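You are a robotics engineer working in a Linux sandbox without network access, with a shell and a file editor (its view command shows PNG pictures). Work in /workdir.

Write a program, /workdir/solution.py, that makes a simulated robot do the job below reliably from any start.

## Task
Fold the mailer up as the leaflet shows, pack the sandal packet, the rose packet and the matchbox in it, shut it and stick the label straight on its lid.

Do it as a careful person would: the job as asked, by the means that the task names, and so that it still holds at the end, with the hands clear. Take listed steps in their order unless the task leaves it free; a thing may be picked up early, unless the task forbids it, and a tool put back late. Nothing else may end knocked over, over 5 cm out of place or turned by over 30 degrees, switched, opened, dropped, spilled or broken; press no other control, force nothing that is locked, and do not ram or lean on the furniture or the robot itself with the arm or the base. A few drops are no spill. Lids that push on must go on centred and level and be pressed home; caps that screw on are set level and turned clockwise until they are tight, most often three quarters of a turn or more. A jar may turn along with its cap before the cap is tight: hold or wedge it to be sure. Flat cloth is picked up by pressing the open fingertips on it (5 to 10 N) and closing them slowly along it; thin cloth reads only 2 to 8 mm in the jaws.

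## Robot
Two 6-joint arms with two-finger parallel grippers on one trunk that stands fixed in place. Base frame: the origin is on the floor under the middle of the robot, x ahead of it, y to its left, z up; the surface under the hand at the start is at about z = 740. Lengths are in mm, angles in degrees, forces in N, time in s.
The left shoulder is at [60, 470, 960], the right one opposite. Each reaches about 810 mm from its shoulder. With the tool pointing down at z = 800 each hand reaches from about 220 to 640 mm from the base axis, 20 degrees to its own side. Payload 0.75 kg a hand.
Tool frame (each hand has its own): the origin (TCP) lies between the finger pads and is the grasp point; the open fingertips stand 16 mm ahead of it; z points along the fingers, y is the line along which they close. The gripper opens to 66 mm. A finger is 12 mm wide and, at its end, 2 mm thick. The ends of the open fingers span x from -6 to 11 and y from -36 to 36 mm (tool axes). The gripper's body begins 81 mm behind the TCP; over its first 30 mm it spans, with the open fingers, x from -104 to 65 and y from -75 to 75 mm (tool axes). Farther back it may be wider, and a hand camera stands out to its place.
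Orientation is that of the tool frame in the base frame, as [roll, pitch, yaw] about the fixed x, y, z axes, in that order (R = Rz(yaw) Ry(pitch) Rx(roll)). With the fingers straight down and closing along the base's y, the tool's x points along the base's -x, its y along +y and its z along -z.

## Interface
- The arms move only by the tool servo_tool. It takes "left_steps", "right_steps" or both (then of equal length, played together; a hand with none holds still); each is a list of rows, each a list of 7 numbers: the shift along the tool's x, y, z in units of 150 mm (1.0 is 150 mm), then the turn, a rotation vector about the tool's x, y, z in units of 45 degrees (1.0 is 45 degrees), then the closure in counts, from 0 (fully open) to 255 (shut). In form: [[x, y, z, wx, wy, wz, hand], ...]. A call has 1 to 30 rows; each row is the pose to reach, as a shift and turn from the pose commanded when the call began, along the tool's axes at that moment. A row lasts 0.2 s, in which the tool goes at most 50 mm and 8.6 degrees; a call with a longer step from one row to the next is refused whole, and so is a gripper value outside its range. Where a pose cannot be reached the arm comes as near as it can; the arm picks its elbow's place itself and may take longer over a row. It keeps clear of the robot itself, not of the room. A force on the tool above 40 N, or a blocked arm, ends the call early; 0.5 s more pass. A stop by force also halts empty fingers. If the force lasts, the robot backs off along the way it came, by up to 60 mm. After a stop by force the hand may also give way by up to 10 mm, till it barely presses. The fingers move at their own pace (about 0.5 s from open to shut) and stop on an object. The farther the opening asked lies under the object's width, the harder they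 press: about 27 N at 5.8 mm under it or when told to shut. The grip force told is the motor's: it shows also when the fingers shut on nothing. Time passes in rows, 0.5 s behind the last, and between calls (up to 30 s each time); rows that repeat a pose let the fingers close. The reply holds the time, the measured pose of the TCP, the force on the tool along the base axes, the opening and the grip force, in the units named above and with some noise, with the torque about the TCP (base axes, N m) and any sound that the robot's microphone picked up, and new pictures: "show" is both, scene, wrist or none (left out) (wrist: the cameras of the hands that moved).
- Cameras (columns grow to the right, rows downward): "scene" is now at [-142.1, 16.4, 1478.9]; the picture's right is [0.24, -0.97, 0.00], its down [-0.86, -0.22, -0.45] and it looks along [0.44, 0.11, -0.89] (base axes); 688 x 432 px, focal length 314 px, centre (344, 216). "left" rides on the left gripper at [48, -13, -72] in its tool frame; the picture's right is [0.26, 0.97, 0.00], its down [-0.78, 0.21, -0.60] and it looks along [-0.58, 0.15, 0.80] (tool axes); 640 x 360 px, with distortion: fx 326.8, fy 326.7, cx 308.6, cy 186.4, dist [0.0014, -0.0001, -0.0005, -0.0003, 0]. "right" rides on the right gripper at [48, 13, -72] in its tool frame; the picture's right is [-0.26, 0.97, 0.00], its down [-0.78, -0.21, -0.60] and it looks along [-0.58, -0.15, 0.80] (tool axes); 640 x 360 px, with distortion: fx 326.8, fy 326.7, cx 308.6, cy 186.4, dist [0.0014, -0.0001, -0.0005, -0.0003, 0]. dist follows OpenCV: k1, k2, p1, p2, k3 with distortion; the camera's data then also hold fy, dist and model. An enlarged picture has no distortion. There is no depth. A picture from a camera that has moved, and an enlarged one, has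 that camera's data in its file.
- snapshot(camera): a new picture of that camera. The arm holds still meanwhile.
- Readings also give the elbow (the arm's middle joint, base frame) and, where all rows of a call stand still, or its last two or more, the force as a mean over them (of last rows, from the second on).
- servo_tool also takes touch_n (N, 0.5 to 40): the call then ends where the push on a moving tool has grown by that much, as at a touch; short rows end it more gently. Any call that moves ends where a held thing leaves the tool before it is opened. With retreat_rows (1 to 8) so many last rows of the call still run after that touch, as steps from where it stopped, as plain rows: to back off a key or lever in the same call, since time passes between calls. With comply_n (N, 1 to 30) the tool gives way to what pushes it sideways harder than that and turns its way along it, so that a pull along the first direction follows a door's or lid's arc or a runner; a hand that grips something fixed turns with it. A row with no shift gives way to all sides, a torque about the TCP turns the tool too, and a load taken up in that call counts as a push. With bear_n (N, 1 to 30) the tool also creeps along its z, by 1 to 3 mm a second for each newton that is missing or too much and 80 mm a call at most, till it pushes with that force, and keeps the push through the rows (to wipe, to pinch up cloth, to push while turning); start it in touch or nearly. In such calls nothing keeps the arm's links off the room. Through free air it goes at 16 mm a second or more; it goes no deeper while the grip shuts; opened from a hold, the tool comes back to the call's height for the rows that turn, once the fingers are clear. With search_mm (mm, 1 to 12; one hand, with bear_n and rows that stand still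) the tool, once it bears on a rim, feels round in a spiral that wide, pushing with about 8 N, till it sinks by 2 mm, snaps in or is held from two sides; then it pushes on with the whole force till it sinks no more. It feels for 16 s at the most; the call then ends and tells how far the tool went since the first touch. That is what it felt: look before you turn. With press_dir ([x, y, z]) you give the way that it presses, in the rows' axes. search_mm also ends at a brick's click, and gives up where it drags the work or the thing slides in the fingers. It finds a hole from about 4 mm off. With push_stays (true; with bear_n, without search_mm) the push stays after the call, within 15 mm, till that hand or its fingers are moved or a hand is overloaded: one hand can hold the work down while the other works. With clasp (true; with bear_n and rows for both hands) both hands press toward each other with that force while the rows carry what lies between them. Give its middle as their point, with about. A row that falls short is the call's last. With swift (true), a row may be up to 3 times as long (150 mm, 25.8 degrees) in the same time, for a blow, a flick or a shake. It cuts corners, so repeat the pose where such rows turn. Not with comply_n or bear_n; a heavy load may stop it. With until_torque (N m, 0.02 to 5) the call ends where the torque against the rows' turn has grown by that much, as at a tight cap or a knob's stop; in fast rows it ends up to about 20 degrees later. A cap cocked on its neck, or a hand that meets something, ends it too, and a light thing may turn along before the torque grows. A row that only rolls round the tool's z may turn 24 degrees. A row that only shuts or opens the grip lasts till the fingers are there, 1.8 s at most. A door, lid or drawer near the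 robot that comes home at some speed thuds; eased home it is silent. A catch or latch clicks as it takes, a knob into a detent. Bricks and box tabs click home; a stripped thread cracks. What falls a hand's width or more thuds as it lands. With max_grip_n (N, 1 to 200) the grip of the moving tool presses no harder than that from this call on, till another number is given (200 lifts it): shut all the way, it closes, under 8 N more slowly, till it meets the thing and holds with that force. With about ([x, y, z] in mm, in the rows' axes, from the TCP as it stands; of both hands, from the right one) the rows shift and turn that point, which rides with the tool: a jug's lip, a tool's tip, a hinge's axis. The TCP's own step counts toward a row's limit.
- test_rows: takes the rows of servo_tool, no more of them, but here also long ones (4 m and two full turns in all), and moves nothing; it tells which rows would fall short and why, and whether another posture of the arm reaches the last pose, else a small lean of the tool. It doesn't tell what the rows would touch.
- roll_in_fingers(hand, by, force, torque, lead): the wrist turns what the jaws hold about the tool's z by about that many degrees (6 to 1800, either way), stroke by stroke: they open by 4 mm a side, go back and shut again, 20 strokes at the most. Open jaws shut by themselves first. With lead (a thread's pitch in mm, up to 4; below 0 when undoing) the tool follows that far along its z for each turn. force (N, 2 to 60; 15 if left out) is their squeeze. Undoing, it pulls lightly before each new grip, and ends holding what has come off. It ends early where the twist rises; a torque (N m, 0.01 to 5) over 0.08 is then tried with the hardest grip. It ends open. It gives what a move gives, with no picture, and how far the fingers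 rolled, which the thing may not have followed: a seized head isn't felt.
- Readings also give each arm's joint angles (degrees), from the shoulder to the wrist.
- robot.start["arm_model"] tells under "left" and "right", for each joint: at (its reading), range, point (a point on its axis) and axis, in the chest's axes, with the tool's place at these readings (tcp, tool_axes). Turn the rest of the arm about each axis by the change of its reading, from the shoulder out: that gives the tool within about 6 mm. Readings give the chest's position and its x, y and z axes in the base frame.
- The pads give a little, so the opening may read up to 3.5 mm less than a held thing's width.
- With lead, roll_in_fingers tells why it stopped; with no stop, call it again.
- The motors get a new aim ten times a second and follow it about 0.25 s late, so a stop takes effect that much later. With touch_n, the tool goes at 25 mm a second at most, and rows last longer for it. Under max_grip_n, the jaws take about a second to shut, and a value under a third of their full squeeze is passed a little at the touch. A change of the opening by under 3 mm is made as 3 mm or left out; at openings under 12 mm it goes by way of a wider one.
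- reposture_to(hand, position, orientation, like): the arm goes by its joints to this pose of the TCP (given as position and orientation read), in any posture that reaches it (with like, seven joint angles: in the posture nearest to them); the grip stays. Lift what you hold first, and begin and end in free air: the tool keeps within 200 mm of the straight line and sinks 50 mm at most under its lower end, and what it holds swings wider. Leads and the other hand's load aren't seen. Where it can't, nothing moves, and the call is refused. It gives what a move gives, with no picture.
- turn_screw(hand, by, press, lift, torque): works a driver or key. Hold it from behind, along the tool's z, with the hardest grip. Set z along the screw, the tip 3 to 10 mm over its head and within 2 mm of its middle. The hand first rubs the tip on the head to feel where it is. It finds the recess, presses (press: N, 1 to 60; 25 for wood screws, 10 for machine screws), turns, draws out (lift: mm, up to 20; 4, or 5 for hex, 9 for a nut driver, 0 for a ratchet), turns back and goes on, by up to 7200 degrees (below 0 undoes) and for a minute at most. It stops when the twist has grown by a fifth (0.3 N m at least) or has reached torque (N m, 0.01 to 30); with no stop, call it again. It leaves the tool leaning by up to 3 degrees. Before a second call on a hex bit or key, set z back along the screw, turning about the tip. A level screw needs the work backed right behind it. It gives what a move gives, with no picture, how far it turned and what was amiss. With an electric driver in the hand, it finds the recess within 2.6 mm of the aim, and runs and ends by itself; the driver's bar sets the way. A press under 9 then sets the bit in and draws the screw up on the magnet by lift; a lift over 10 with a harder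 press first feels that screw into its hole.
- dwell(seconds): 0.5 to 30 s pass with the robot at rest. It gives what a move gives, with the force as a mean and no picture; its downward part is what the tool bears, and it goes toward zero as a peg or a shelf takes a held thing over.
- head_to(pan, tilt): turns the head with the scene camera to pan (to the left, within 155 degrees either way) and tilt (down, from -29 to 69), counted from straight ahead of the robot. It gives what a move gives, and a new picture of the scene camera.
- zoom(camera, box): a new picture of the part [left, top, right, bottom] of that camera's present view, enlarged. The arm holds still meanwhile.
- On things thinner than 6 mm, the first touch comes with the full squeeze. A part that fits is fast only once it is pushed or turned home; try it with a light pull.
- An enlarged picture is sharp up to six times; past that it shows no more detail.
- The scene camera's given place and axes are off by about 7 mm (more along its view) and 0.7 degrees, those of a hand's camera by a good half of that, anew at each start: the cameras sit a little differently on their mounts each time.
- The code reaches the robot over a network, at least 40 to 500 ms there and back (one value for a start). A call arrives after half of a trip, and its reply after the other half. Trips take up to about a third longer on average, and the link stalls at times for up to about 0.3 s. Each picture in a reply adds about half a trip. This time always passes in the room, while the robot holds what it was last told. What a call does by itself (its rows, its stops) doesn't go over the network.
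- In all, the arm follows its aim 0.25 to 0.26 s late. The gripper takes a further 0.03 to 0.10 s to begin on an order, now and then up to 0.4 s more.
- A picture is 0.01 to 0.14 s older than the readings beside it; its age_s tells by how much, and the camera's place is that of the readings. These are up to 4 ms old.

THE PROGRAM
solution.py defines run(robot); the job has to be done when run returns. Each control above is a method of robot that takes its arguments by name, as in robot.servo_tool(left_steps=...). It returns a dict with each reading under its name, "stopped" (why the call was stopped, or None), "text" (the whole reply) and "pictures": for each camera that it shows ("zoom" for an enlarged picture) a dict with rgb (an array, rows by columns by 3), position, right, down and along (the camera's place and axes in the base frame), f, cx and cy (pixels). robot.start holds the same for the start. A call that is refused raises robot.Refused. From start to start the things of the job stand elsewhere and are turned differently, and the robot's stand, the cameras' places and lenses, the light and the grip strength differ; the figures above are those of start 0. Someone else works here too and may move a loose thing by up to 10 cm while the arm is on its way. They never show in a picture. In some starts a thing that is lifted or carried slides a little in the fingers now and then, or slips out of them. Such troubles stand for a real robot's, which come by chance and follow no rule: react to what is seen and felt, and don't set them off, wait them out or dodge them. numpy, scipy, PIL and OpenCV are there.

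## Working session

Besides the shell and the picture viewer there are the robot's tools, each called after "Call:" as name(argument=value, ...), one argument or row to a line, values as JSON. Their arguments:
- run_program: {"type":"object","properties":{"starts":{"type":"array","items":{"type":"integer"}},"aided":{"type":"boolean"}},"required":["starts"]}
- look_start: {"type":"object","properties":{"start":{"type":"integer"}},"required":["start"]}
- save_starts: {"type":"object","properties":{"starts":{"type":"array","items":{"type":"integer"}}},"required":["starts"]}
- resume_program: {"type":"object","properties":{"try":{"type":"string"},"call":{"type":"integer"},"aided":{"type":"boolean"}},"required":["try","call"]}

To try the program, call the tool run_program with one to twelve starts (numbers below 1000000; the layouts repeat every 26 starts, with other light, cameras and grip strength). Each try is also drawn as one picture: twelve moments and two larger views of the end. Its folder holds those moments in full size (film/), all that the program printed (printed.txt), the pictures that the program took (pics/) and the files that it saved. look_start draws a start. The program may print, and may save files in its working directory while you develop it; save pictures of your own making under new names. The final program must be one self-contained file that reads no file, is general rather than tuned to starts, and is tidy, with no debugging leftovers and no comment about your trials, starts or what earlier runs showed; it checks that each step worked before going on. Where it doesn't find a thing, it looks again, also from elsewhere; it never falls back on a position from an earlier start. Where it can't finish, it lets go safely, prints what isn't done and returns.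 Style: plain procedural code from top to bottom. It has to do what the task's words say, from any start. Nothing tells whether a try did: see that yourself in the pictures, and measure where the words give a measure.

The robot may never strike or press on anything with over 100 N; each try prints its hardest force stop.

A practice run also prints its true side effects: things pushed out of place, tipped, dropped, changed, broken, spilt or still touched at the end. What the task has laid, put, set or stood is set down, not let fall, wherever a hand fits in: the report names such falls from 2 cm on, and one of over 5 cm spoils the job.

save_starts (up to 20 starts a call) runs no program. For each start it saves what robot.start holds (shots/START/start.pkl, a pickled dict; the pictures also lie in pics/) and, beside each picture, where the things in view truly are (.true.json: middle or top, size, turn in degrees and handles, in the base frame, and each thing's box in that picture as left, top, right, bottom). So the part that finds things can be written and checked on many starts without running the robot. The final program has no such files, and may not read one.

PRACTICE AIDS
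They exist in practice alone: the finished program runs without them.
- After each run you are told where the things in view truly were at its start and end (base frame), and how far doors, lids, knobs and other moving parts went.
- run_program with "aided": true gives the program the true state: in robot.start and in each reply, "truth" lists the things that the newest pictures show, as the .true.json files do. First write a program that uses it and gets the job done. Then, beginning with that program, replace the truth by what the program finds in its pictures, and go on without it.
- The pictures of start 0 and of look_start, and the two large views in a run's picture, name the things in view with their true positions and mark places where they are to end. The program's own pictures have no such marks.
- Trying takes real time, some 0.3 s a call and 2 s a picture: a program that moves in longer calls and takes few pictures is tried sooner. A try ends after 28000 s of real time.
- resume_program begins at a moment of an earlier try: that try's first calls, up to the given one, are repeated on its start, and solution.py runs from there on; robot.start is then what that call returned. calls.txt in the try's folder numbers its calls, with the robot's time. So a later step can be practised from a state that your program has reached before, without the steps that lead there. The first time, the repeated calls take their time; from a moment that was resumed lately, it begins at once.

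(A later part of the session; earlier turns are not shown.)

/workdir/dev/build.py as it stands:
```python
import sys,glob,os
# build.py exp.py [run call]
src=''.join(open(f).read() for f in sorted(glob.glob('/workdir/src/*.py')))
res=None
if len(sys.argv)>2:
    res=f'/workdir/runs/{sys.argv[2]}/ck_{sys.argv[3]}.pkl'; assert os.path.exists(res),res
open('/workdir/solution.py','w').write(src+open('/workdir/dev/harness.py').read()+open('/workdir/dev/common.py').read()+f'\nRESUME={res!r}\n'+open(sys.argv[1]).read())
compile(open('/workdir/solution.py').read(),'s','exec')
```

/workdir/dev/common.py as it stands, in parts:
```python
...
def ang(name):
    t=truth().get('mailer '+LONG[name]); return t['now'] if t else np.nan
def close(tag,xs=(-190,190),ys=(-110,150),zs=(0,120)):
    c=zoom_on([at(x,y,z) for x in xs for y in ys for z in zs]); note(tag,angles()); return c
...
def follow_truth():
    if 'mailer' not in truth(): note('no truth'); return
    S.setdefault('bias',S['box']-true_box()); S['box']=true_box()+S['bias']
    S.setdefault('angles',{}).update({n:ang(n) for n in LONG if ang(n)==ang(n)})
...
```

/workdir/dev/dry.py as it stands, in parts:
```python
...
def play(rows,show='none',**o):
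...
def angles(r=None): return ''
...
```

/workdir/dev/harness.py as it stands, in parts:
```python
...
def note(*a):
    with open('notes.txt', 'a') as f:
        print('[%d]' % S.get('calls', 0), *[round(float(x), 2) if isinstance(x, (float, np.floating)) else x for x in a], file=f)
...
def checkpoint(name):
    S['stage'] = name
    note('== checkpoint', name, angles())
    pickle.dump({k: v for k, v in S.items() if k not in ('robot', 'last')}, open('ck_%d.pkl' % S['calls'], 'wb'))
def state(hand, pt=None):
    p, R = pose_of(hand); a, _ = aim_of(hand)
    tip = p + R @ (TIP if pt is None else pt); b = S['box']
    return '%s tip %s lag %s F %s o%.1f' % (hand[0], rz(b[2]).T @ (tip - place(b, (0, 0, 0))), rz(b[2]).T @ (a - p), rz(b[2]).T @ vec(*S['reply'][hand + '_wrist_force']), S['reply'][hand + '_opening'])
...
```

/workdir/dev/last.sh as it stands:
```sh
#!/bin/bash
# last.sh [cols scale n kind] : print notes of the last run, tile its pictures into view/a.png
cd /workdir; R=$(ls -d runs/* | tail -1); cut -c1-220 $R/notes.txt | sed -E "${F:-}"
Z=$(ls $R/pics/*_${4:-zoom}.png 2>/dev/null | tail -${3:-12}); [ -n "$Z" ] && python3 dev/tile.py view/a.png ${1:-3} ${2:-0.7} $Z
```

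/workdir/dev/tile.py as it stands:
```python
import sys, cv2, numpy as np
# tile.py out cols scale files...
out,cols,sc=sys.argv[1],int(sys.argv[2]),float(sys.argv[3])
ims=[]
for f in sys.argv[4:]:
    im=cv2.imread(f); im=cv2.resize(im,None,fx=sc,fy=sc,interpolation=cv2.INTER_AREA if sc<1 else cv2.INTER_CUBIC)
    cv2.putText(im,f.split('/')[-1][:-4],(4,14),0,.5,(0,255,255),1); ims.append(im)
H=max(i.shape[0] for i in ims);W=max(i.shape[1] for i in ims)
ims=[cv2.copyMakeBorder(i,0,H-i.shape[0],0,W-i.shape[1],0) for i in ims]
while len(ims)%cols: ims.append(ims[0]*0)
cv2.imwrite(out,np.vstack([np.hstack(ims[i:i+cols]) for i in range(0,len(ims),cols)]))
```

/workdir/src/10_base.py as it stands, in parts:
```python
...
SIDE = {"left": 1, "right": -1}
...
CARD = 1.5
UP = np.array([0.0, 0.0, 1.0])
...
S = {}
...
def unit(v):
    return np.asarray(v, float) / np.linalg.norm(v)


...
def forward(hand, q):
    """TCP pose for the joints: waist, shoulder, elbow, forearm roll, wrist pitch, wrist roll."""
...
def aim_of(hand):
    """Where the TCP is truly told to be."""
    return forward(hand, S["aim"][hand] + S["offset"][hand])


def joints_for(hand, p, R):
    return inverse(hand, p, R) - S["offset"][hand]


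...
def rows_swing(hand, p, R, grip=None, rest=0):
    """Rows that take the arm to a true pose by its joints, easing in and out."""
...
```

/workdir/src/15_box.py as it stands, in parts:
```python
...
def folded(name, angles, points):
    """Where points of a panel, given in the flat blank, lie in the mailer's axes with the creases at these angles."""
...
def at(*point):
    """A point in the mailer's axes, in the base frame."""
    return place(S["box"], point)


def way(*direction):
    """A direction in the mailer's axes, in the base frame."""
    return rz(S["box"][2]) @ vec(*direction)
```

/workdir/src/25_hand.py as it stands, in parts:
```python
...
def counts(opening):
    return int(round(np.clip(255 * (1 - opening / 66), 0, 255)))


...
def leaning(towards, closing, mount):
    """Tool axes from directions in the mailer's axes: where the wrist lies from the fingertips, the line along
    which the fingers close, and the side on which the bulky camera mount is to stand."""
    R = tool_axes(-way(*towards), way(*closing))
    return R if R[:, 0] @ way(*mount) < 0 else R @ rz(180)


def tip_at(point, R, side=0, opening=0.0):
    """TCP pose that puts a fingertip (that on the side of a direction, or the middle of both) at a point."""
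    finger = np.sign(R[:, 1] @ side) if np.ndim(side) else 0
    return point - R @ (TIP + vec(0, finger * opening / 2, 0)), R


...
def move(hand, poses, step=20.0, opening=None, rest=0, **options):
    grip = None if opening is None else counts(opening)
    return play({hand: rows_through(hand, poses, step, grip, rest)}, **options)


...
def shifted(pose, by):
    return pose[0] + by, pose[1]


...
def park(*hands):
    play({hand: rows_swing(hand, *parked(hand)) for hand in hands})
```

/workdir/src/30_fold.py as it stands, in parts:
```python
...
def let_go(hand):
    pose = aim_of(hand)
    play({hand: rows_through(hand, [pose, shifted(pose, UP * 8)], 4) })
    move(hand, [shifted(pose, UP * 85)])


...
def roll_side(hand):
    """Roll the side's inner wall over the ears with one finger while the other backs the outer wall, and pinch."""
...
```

Call:
resume_program(
  try="024_start13",
  call=87,
  aided=true,
)

```text
start 13: the program ran to its end; ended at 414 s after 66 calls; force stops 0; side effects: order is still touched; picture: runs/033_start13/film.png
truly, at the start (base frame, mm): mailer middle [345.0, -61.0, 741.0], turned -97.0 degrees; sandal packet middle [479.0, -261.0, 751.0], turned 126.0 degrees; mailer inside top [349.0, -62.0, 742.0], turned -97.0 degrees; rose packet middle [578.0, -277.0, 751.0], turned -85.0 degrees; matchbox middle [311.0, -288.0, 748.0], turned -100.0 degrees; label middle [575.0, 231.0, 815.0], turned -82.0 degrees; mailer right inner wall middle [326.0, -222.0, 741.0], turned to 0.0 degrees (shut 90.0, open 0.0); mailer right wall top middle [329.0, -197.0, 741.0], turned to -0.0 degrees (shut 90.0, open 0.0); mailer right outer wall middle [332.0, -170.0, 741.0], turned to -0.0 degrees (shut 90.0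, open 0.0); mailer right back ear middle [405.0, -174.0, 741.0], turned to 0.0 degrees (shut 90.0, open 0.0); green pot middle [330.0, -360.0, 762.0], turned -90.0 degrees; mailer right front ear middle [260.0, -157.0, 741.0], turned to -0.0 degrees (shut 90.0, open 0.0); mailer right lid wing middle [483.0, -173.0, 741.0], turned to 0.0 degrees (shut 90.0, open 0.0); mailer back wall middle [419.0, -70.0, 741.0], turned to -0.0 degrees (shut 90.0, open 0.0); mailer front wall middle [271.0, -52.0, 741.0], turned to 0.0 degrees (shut 90.0, open 0.0); mailer left front ear middle [284.0, 52.0, 741.0], turned to -0.0 degrees (shut 90.0, open 0.0)
truly, at the end (base frame, mm): mailer middle [353.0, -20.0, 774.0], turned -92.0 degrees; sandal packet middle [479.0, -261.0, 751.0], turned 126.0 degrees; mailer inside top [357.0, -20.0, 772.0], turned -92.0 degrees; rose packet middle [578.0, -277.0, 751.0], turned -85.0 degrees; matchbox middle [311.0, -288.0, 748.0], turned -100.0 degrees; label middle [575.0, 231.0, 815.0], turned -82.0 degrees; mailer right front ear middle [320.0, -124.0, 827.0], turned to -1.3 degrees (shut 90.0, open 0.0); mailer right outer wall middle [348.0, -130.0, 774.0], turned to 1.0 degrees (shut 90.0, open 0.0); mailer front wall middle [325.0, -19.0, 828.0], turned to 77.6 degrees (shut 90.0, open 0.0); mailer right inner wall middle [347.0, -182.0, 776.0], turned to 1.2 degrees (shut 90.0, open 0.0); mailer right back ear middle [408.0, -128.0, 749.0], turned to 0.5 degrees (shut 90.0, open 0.0); mailer back wall middle [414.0, -23.0, 749.0], turned to 61.7 degrees (shut 90.0, open 0.0); mailer left front ear middle [347.0, 67.0, 816.0], turned to 82.6 degrees (shut 90.0, open 0.0); mailer right lid wing middle [481.0, -121.0, 776.0], turned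 to 0.1 degrees (shut 90.0, open 0.0); mailer left outer wall middle [370.0, 80.0, 788.0], turned to 52.8 degrees (shut 90.0, open 0.0); mailer lid middle [483.0, -26.0, 776.0], turned to -0.7 degrees (shut 90.0, open 0.0)
truly, parts that move: mailer right inner wall turns from 90 (shut) to 0 (open) degrees: 0 at the start, 0 to 1.2 on the way, 1.2 at the end; mailer right wall top turns from 90 (shut) to 0 (open) degrees: -0 at the start, -0 to 2.2 on the way, 1.2 at the end; mailer right outer wall turns from 90 (shut) to 0 (open) degrees: -0 at the start, -0 to 2 on the way, 1 at the end; mailer right back ear turns from 90 (shut) to 0 (open) degrees: 0 at the start, 0 to 0.5 on the way, 0.5 at the end; mailer right front ear turns from 90 (shut) to 0 (open) degrees: -0 at the start, -1.4 to -0 on the way, -1.3 at the end; mailer right lid wing turns from 90 (shut) to 0 (open) degrees: 0 at the start, 0 to 0.2 on the way, 0.1 at the end; mailer back wall turns from 90 (shut) to 0 (open) degrees: -0 at the start, -0 to 88.4 on the way, 61.7 at the end; mailer front wall turns from 90 (shut) to 0 (open) degrees: 0 at the start, 0 to 133.7 on the way, 77.6 at the end
```

```bash
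cd /workdir; F='s/y-9[56] t0//; s/ (eRF|eRB|oR|tR|iR)=0//g' dev/last.sh 3 0.6 6 zoom | tail -n +10
```

```text
[111] l tip [-140.2  -27.2   30.5] lag [-1.5  0.6 -2.4] F [-0.6 -0.7 -7.1] o65.9
[112] side [353, -28, 741] y-99 t0 F=69 B=67 eLF=82 eRF=-1 oL=8 oR=1 tL=7 tR=1 iL=16
[113] l tip [-113.2  -27.1   60.1] lag [-1.5  0.6 -2. ] F [-2.1  0.  -6.3] o65.9
[114] side [353, -28, 741] y-99 t0 F=69 B=67 eLF=82 eRF=-1 oL=29 oR=1 tL=12 tR=1 iL=22
[115] l tip [-76.2 -27.5  62.2] lag [-1.5  0.9 -2.1] F [-7.2 -5.5  1.7] o65.9
[116] side [353, -28, 741] y-99 t0 F=69 B=62 eLF=82 eRF=-1 eLB=77 oL=67 oR=1 tL=2 iL=10
[117] l tip [-53.4 -27.   54.1] lag [-0.3  0.4 -2. ] F [-6.6 -3.5  3.4] o65.9
[118] side [353, -28, 741] y-99 t0 F=69 B=62 eLF=100 eRF=-1 eLB=97 oL=94 oR=1 tL=1 iL=10
[125] up [353, -28, 741] y-99 t0 tR=1 iR=1 wR=0
[125] == checkpoint side up [353, -28, 741] y-99 t0 tR=1 iR=1 wR=0
[127] r tip [65.3 62.9 30.3] lag [ 0.7  2.  -0.9] F [ 4.5 -6.   4.6] o40.0 [353, -28, 741] y-99 t0 F=69 B=62 eRF=-1 oR=1 tR=1 iR=1 lid=0 tuck=0 wR=0
[128] r tip [65.1 63.8 29.8] lag [ 0.9  1.1 -0.4] F [ 3.5 -6.1  4. ] o1.0 [351, -27, 741] y-99 t0 F=69 B=64 eRF=-1 oR=1 tR=1 iR=1 lid=0 tuck=0 wR=0
[129] r tip [66.4 51.4 32.4] lag [-0.3  0.7  0.2] F [-6.2  5.7 -4.3] o1.0 [351, -28, 741] y-99 t0 F=69 B=88 eRF=-1 oR=1 tR=1 iR=1 lid=0 tuck=0 wR=0
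[130] held [351, -28, 741] y-99 t0 F=69 B=88 eRF=-1 oR=1 tR=1 iR=1 lid=0 tuck=0 wR=0
[130] == checkpoint held [351, -28, 741] y-99 t0 F=69 B=88 eRF=-1 oR=1 tR=1 iR=1 lid=0 tuck=0 wR=0
[133] l tip [-77.6  -5.2  74.6] lag [-0.2  2.2  0.4] F [-10.4  -7.2   1.8] o43.8 [351, -29, 741] y-99 t0 B=88 eLF=93 eLB=90 oL=90 oR=1 tL=27 iL=27 wL=7 wR=0
[134] l tip [-68.5  -4.2  56.9] lag [-1.4  1.2 -1.1] F [-6.2 -4.9  3.6] o43.8 [351, -29, 741] y-99 t0 B=88 eLF=98 eLB=90 oL=90 oR=1 tL=55 iL=29 wL=7 wR=0
[135] l tip [-70.2  -3.4  36. ] lag [ 0.7  0.4 -0.5] F [2.2 0.4 6.1] o37.8 [351, -29, 741] y-99 t0 B=88 eLF=93 eLB=90 oL=90 oR=1 tL=38 iL=84 wL=7 wR=0
[136] l tip [-70.3  -2.3  28.3] lag [-2.3 -0.6 -5. ] F [4.  1.5 8.1] o31.4 [351, -28, 741] y-100 t0 B=88 eLF=90 eLB=90 oL=90 oR=1 tL=30 iL=103 wL=7 wR=0
[137] l tip [-73.3  -1.2  25.7] lag [ -4.5  -1.6 -11. ] F [ 2.2 -1.7 17.4] o23.4 [351, -29, 741] y-100 t0 B=88 eLF=90 eLB=90 oL=90 oR=1 tL=30 iL=114 wL=7 wR=0
[138]   !! stopped in row 7 (left hand): the held thing left the tool; the commanded pose is now the measured one
[139] l tip [-79.3  -0.7  21.3] lag [-0.3  0.2 -0.2] F [-4.5 -4.1  1.1] o10.6 [351, -29, 741] y-99 t0 B=88 eLF=90 eLB=90 oL=90 oR=1 tL=46 iL=123 wL=7 wR=0
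[140] l tip [-78.6  -0.9  21.1] lag [-4.5 -2.  -8. ] F [-8.7 -7.8  9.2] o12.5 [351, -29, 741] y-99 t0 B=88 eLF=90 eLB=90 oL=90 oR=1 tL=45 iL=120 wL=7 wR=0
[141] pinched [351, -29, 741] y-99 t0 B=88 eLF=90 oL=90 oR=1 tL=45 tR=1 iL=120 wL=7 wR=0
[141] == checkpoint pinched [351, -29, 741] y-99 t0 B=88 eLF=90 oL=90 oR=1 tL=45 tR=1 iL=120 wL=7 wR=0
[144] free [351, -29, 741] y-99 t0 F=73 B=80 eLF=90 oL=90 tL=45 iL=120 iR=1 wL=7 wR=0
[147] r tip [ 49.7 -24.8  37.8] lag [-3.6 -4.1 -0.2] F [ 6.7 -6.5  3. ] o44.5 [363, -28, 741] y-94 t0 F=76 B=80 eLF=90 eRF=-1 eLB=90 oL=90 oR=1 tL=48 iL=120 wL=7
[148] pushed [363, -28, 741] y-94 t0 F=76 B=80 eLF=90 eRF=-1 eLB=90 oL=90 oR=1 tL=48 iL=120 wL=7
[148] == checkpoint pushed [363, -28, 741] y-94 t0 F=76 B=80 eLF=90 eRF=-1 eLB=90 oL=90 oR=1 tL=48 iL=120 wL=7
[149] l tip [-85.2  -0.2  14.8] lag [ 1.9 -2.7 -1.8] F [1.5 1.8 8.1] o9.0 [364, -26, 741] y-93 t0 F=77 eLF=90 eRF=-1 eLB=90 oL=90 oR=1 tL=53 tR=1 iL=123 wL=7
[150] l tip [-82.4  -0.5  13.7] lag [-0.8 -2.4 -0.7] F [ 2.3  1.5 -5.8] o28.5 [364, -19, 744] y-93 t4 F=78 B=78 eLF=89 eRF=-1 eLB=89 oL=89 oR=1 tL=39 tR=1 iL=113
[153] end [353, -20, 774] y-92 t40 F=78 B=62 eLF=83 eRF=-1 oL=53 oR=1 iR=1 lid=-1 wR=0
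```

View /workdir/view/a.png

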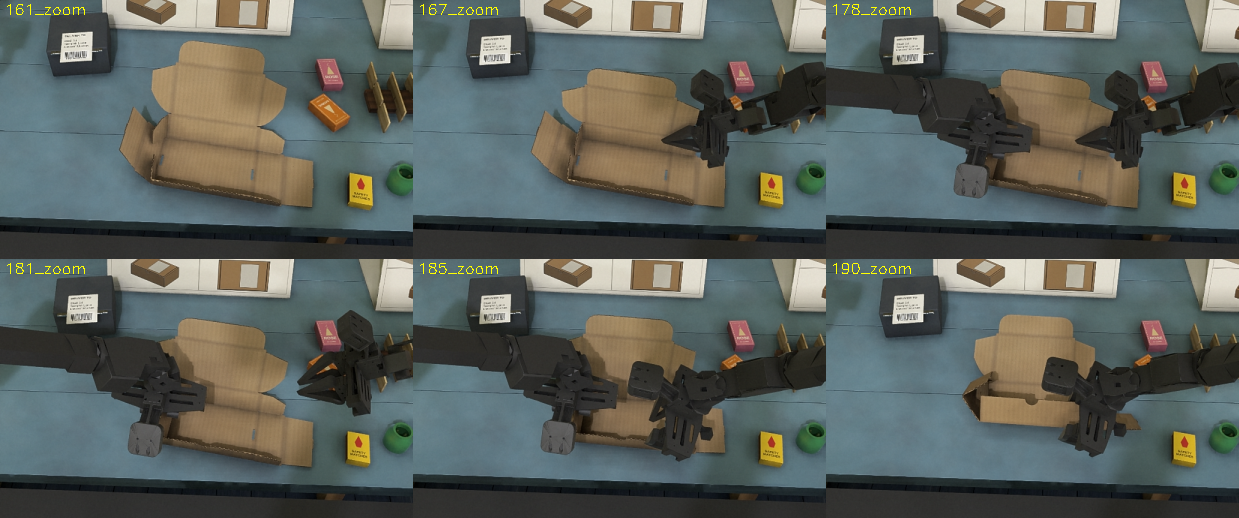

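```bash
cd /workdir; head -9 runs/033_start13/notes.txt | cut -c1-200; echo; grep -n "" runs/024_start13/notes.txt | cut -c1-190 | sed -n 14,34p
```

```text
[92] l tip [-108.8   38.5   20.4] lag [ 0.4 -0.7 -1.4] F [-7.  -8.2  2.5] o65.9 [349, -26, 741] y-96 t0 F=78 B=59 eRF=-1 eLB=5 eRB=0 oL=0 oR=1 tL=0 iL=0 wL=-2
[93] l tip [-68.2  -8.   20.9] lag [-3.   2.9 -1.9] F [-7.  -6.9  2. ] o65.9
[94] ear [353, -28, 741] y-99 t0 F=70 B=67 eLF=-1 eRF=-1 eLB=115 eRB=0 oL=0 oR=1 tL=0 tR=1
[95] l tip [-106.9  -39.1   20.8] lag [-1.5  1.4 -1.8] F [-5.6 -6.4  3.1] o65.9 [353, -28, 741] y-99 t0 F=69 B=67 eLF=-1 eRF=-1 eRB=0 oL=0 oR=1 tL=0 tR=1 iL=0
[96] l tip [-73.9   0.4  19.5] lag [ 2.  -0.4 -0.5] F [-7.  -6.7  2.9] o65.9
[97] ears [353, -28, 741] y-99 t0 F=74 B=67 eLF=139 eRF=-1 eLB=111 eRB=0 oL=0 oR=1 tL=0 iL=0
[99] == checkpoint ears [353, -28, 741] y-99 t0 F=71 B=67 eLF=82 eRF=-1 eLB=65 eRB=0 oR=1 tL=0 tR=1 iL=0
[104] pry 50.5 50.6 48.5 6.6 [353, -28, 741] y-99 t0 F=71 B=67 eLF=111 eRF=-1 eRB=0 oL=0 oR=1 tL=10 tR=1 iL=22
[108] == checkpoint side pried [353, -28, 741] y-99 t0 F=69 B=67 eLF=82 eRF=-1 eRB=0 oL=0 oR=1 tL=1 tR=1 iL=8

14:[114] r tip [113.9 -25.7  60. ] lag [ 0.8 -0.8 -2. ] F [ 1.5  0.5 -6.8] o65.9
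15:[115] side [348, -25, 741] y-95 t0 F=76 B=64 eLF=0 eRF=75 eLB=0 oL=0 oR=27 tL=0 tR=12 iR=27
16:[116] r tip [ 78.  -26.6  60.5] lag [-0.2  0.1 -0.4] F [ 8.2 -3.9  2.5] o65.9
17:[117] side [348, -25, 741] y-95 t0 F=73 eLF=0 eRF=81 eLB=0 eRB=77 oL=0 oR=66 tL=0 tR=3 iR=13
18:[118] r tip [ 54.6 -25.6  52.9] lag [-0.8 -0.9 -0.9] F [ 9.9 -4.5  3.6] o65.9
19:[119] side [348, -25, 741] y-95 t0 F=73 eLF=0 eRF=101 eLB=0 eRB=97 oL=0 oR=94 tL=0 tR=1 iR=13
20:[121] == checkpoint side up [348, -25, 741] y-95 t0 F=73 B=64 eLF=0 eRF=75 eLB=0 oL=0 tL=0 tR=1 iL=0 iR=13
21:[124] r tip [112.1  -4.6  68.8] lag [-0.1 -0.4 -0.8] F [ 8.8 -3.5  0.9] o36.0
22:[125] roll [348, -25, 741] y-95 t0 F=73 eLF=0 eRF=75 eLB=0 eRB=74 oL=0 oR=48 tL=0 tR=2 iR=28
23:[126] r tip [83.4 -4.5 66.9] lag [-1.4 -0.5 -0.9] F [ 9.2 -3.8  0.8] o36.2
24:[127] roll [348, -25, 741] y-95 t0 F=73 eLF=0 eRF=82 eLB=0 eRB=80 oL=0 oR=70 tL=0 tR=3 iR=29
25:[128] r tip [70.9 -4.  58.9] lag [-2.  -1.  -0.9] F [11.  -2.8  1.5] o36.2
26:[129] roll [348, -25, 741] y-95 t0 F=73 eLF=0 eRF=88 eLB=0 eRB=87 oL=0 oR=85 tL=0 tR=4 iR=29
27:[130] r tip [69.4 -4.4 42.1] lag [-0.4 -0.5 -0.1] F [-0.6  0.7  4.4] o36.2
28:[131] roll [348, -25, 741] y-95 t0 F=73 eLF=0 eRF=89 eLB=0 eRB=89 oL=0 oR=89 tL=0 tR=1 iR=25
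29:[132] r tip [69.7 -4.  24.2] lag [-0.7 -0.9 -0.1] F [-1.1  0.6  4.2] o36.2
30:[133] roll [348, -25, 741] y-95 t0 F=73 eLF=0 eRF=89 eLB=0 eRB=89 oL=0 oR=89 tL=0 tR=1 iR=25
31:[134] r tip [79.2 -2.7 19.7] lag [-2.2 -2.3  2.3] F [-10.4   4.8  -6.2] o21.1
32:[135] squeeze [348, -25, 741] y-95 t0 F=72 eLF=0 eRF=88 eLB=0 eRB=87 oL=0 oR=84 tL=0 tR=-1 iR=18
33:[136] r tip [86.3 -1.5 20.1] lag [-2.8 -3.5  1.9] F [-5.3  4.  -6.9] o5.9
34:[137] squeeze [348, -25, 741] y-95 t0 F=72 eLF=0 eRF=88 eLB=0 eRB=87 oL=0 oR=86 tL=0 tR=-1 iR=18
```

```bash
cd /workdir
cat > dev/e13.py <<'E'
def hold_walls(hand):
    s = -SIDE[hand]
    def on_edge(wall, y):
        end = 1 if wall == "back" else -1
        edge = folded(f"{hand} {wall} ear", S["angles"], [(s * 105.5, end * 96, CARD / 2), (s * 130.3, end * 82, CARD / 2)])
        return edge[0] + (edge[1] - edge[0]) * (y - edge[0, 1]) / (edge[1, 1] - edge[0, 1])
    first = np.array([on_edge("front", -24), on_edge("back", 42)])
    last = np.array([(first[0, 0], -11.5, 34.5), (first[1, 0], 18, 39)])
    def row(share, push, lift=0.0):
        front, back = first + (last - first) * share
        R = leaning(np.cross((1, 0, 0), unit((back - front) * (0, 1, 1))) + (0.3 * s, 0, 0), back - front, (-s, 0, 0))
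        opening = np.linalg.norm(back - front) - 1
        return joints_for(hand, *tip_at(at(*(front + back) / 2) + UP * lift, R)), counts(opening), -UP * push
    above = forward(hand, row(0, 0, 10)[0] + S["offset"][hand])
    play({hand: rows_swing(hand, *shifted(above, way(s * 30, 0, 30)), row(0, 0)[1])}, max_grip_n=200)
    move(hand, [above], step=10, rest=2)
    play({hand: [row(0, 0, 6), row(0, 0, 3), row(0, 0), row(0, 3), row(0, 5), row(0, 5)]}, show='both')
    note(state(hand), angles())
    play({hand: [row(t, 5 + 2 * t) for t in np.linspace(0, 0.5, 6)]}, show='both')
    note(state(hand), angles())
    for t in (0.6,0.7,0.8,0.9,1.0):
        play({hand: [row(t, 5 + 2 * t)]*3}, show='both')
        note(state(hand), angles())
        if max(ang('front'),ang('back'))>86.5: break
def experiment():
    S['watch']=['lid','tuck','left wing','right wing']
    let_go('right'); park('right')
    hold_walls('left'); S['angles'].update(back=88); close('held', zs=(0, 200)); follow_truth(); checkpoint('held')
    roll_side('right'); checkpoint('pinched')
    move('right',[(*aim_of('right'),-UP*6)],rest=3,show='both',max_grip_n=200); note(state('right'), angles())
    move('right',[aim_of('right')],opening=24,rest=3,show='both'); note(state('right'), angles())
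    move('right',[shifted(aim_of('right'),UP*90)]); park('right'); close('end', zs=(0, 200))
E
python3 dev/build.py dev/e13.py 028_start13 137 && python3 dev/dry.py
```

```text
roll_side:842<experiment:30 hands 11.8 d405 bar
dry run done
```

```bash
cd /workdir && ls && cat dev/e13.py && wc -l src/*.py
```

```text
dev
pics
runs
shots
solution.py
src
start0
view
def hold_walls(hand):
    s = -SIDE[hand]
    def on_edge(wall, y):
        end = 1 if wall == "back" else -1
        edge = folded(f"{hand} {wall} ear", S["angles"], [(s * 105.5, end * 96, CARD / 2), (s * 130.3, end * 82, CARD / 2)])
        return edge[0] + (edge[1] - edge[0]) * (y - edge[0, 1]) / (edge[1, 1] - edge[0, 1])
    first = np.array([on_edge("front", -24), on_edge("back", 42)])
    last = np.array([(first[0, 0], -11.5, 34.5), (first[1, 0], 18, 39)])
    def row(share, push, lift=0.0):
        front, back = first + (last - first) * share
        R = leaning(np.cross((1, 0, 0), unit((back - front) * (0, 1, 1))) + (0.3 * s, 0, 0), back - front, (-s, 0, 0))
        opening = np.linalg.norm(back - front) - 1
        return joints_for(hand, *tip_at(at(*(front + back) / 2) + UP * lift, R)), counts(opening), -UP * push
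    above = forward(hand, row(0, 0, 10)[0] + S["offset"][hand])
    play({hand: rows_swing(hand, *shifted(above, way(s * 30, 0, 30)), row(0, 0)[1])}, max_grip_n=200)
    move(hand, [above], step=10, rest=2)
    play({hand: [row(0, 0, 6), row(0, 0, 3), row(0, 0), row(0, 3), row(0, 5), row(0, 5)]}, show='both')
    note(state(hand), angles())
    play({hand: [row(t, 5 + 2 * t) for t in np.linspace(0, 0.5, 6)]}, show='both')
    note(state(hand), angles())
    for t in (0.6,0.7,0.8,0.9,1.0):
        play({hand: [row(t, 5 + 2 * t)]*3}, show='both')
        note(state(hand), angles())
        if max(ang('front'),ang('back'))>86.5: break
def experiment():
    S['watch']=['lid','tuck','left wing','right wing']
    let_go('right'); park('right')
    hold_walls('left'); S['angles'].update(back=88); close('held', zs=(0, 200)); follow_truth(); checkpoint('held')
    roll_side('right'); checkpoint('pinched')
    move('right',[(*aim_of('right'),-UP*6)],rest=3,show='both',max_grip_n=200); note(state('right'), angles())
    move('right',[aim_of('right')],opening=24,rest=3,show='both'); note(state('right'), angles())
    move('right',[shifted(aim_of('right'),UP*90)]); park('right'); close('end', zs=(0, 200))
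  257 src/10_base.py
   58 src/15_box.py
  268 src/20_see.py
   54 src/25_hand.py
  222 src/30_fold.py
  859 total
```

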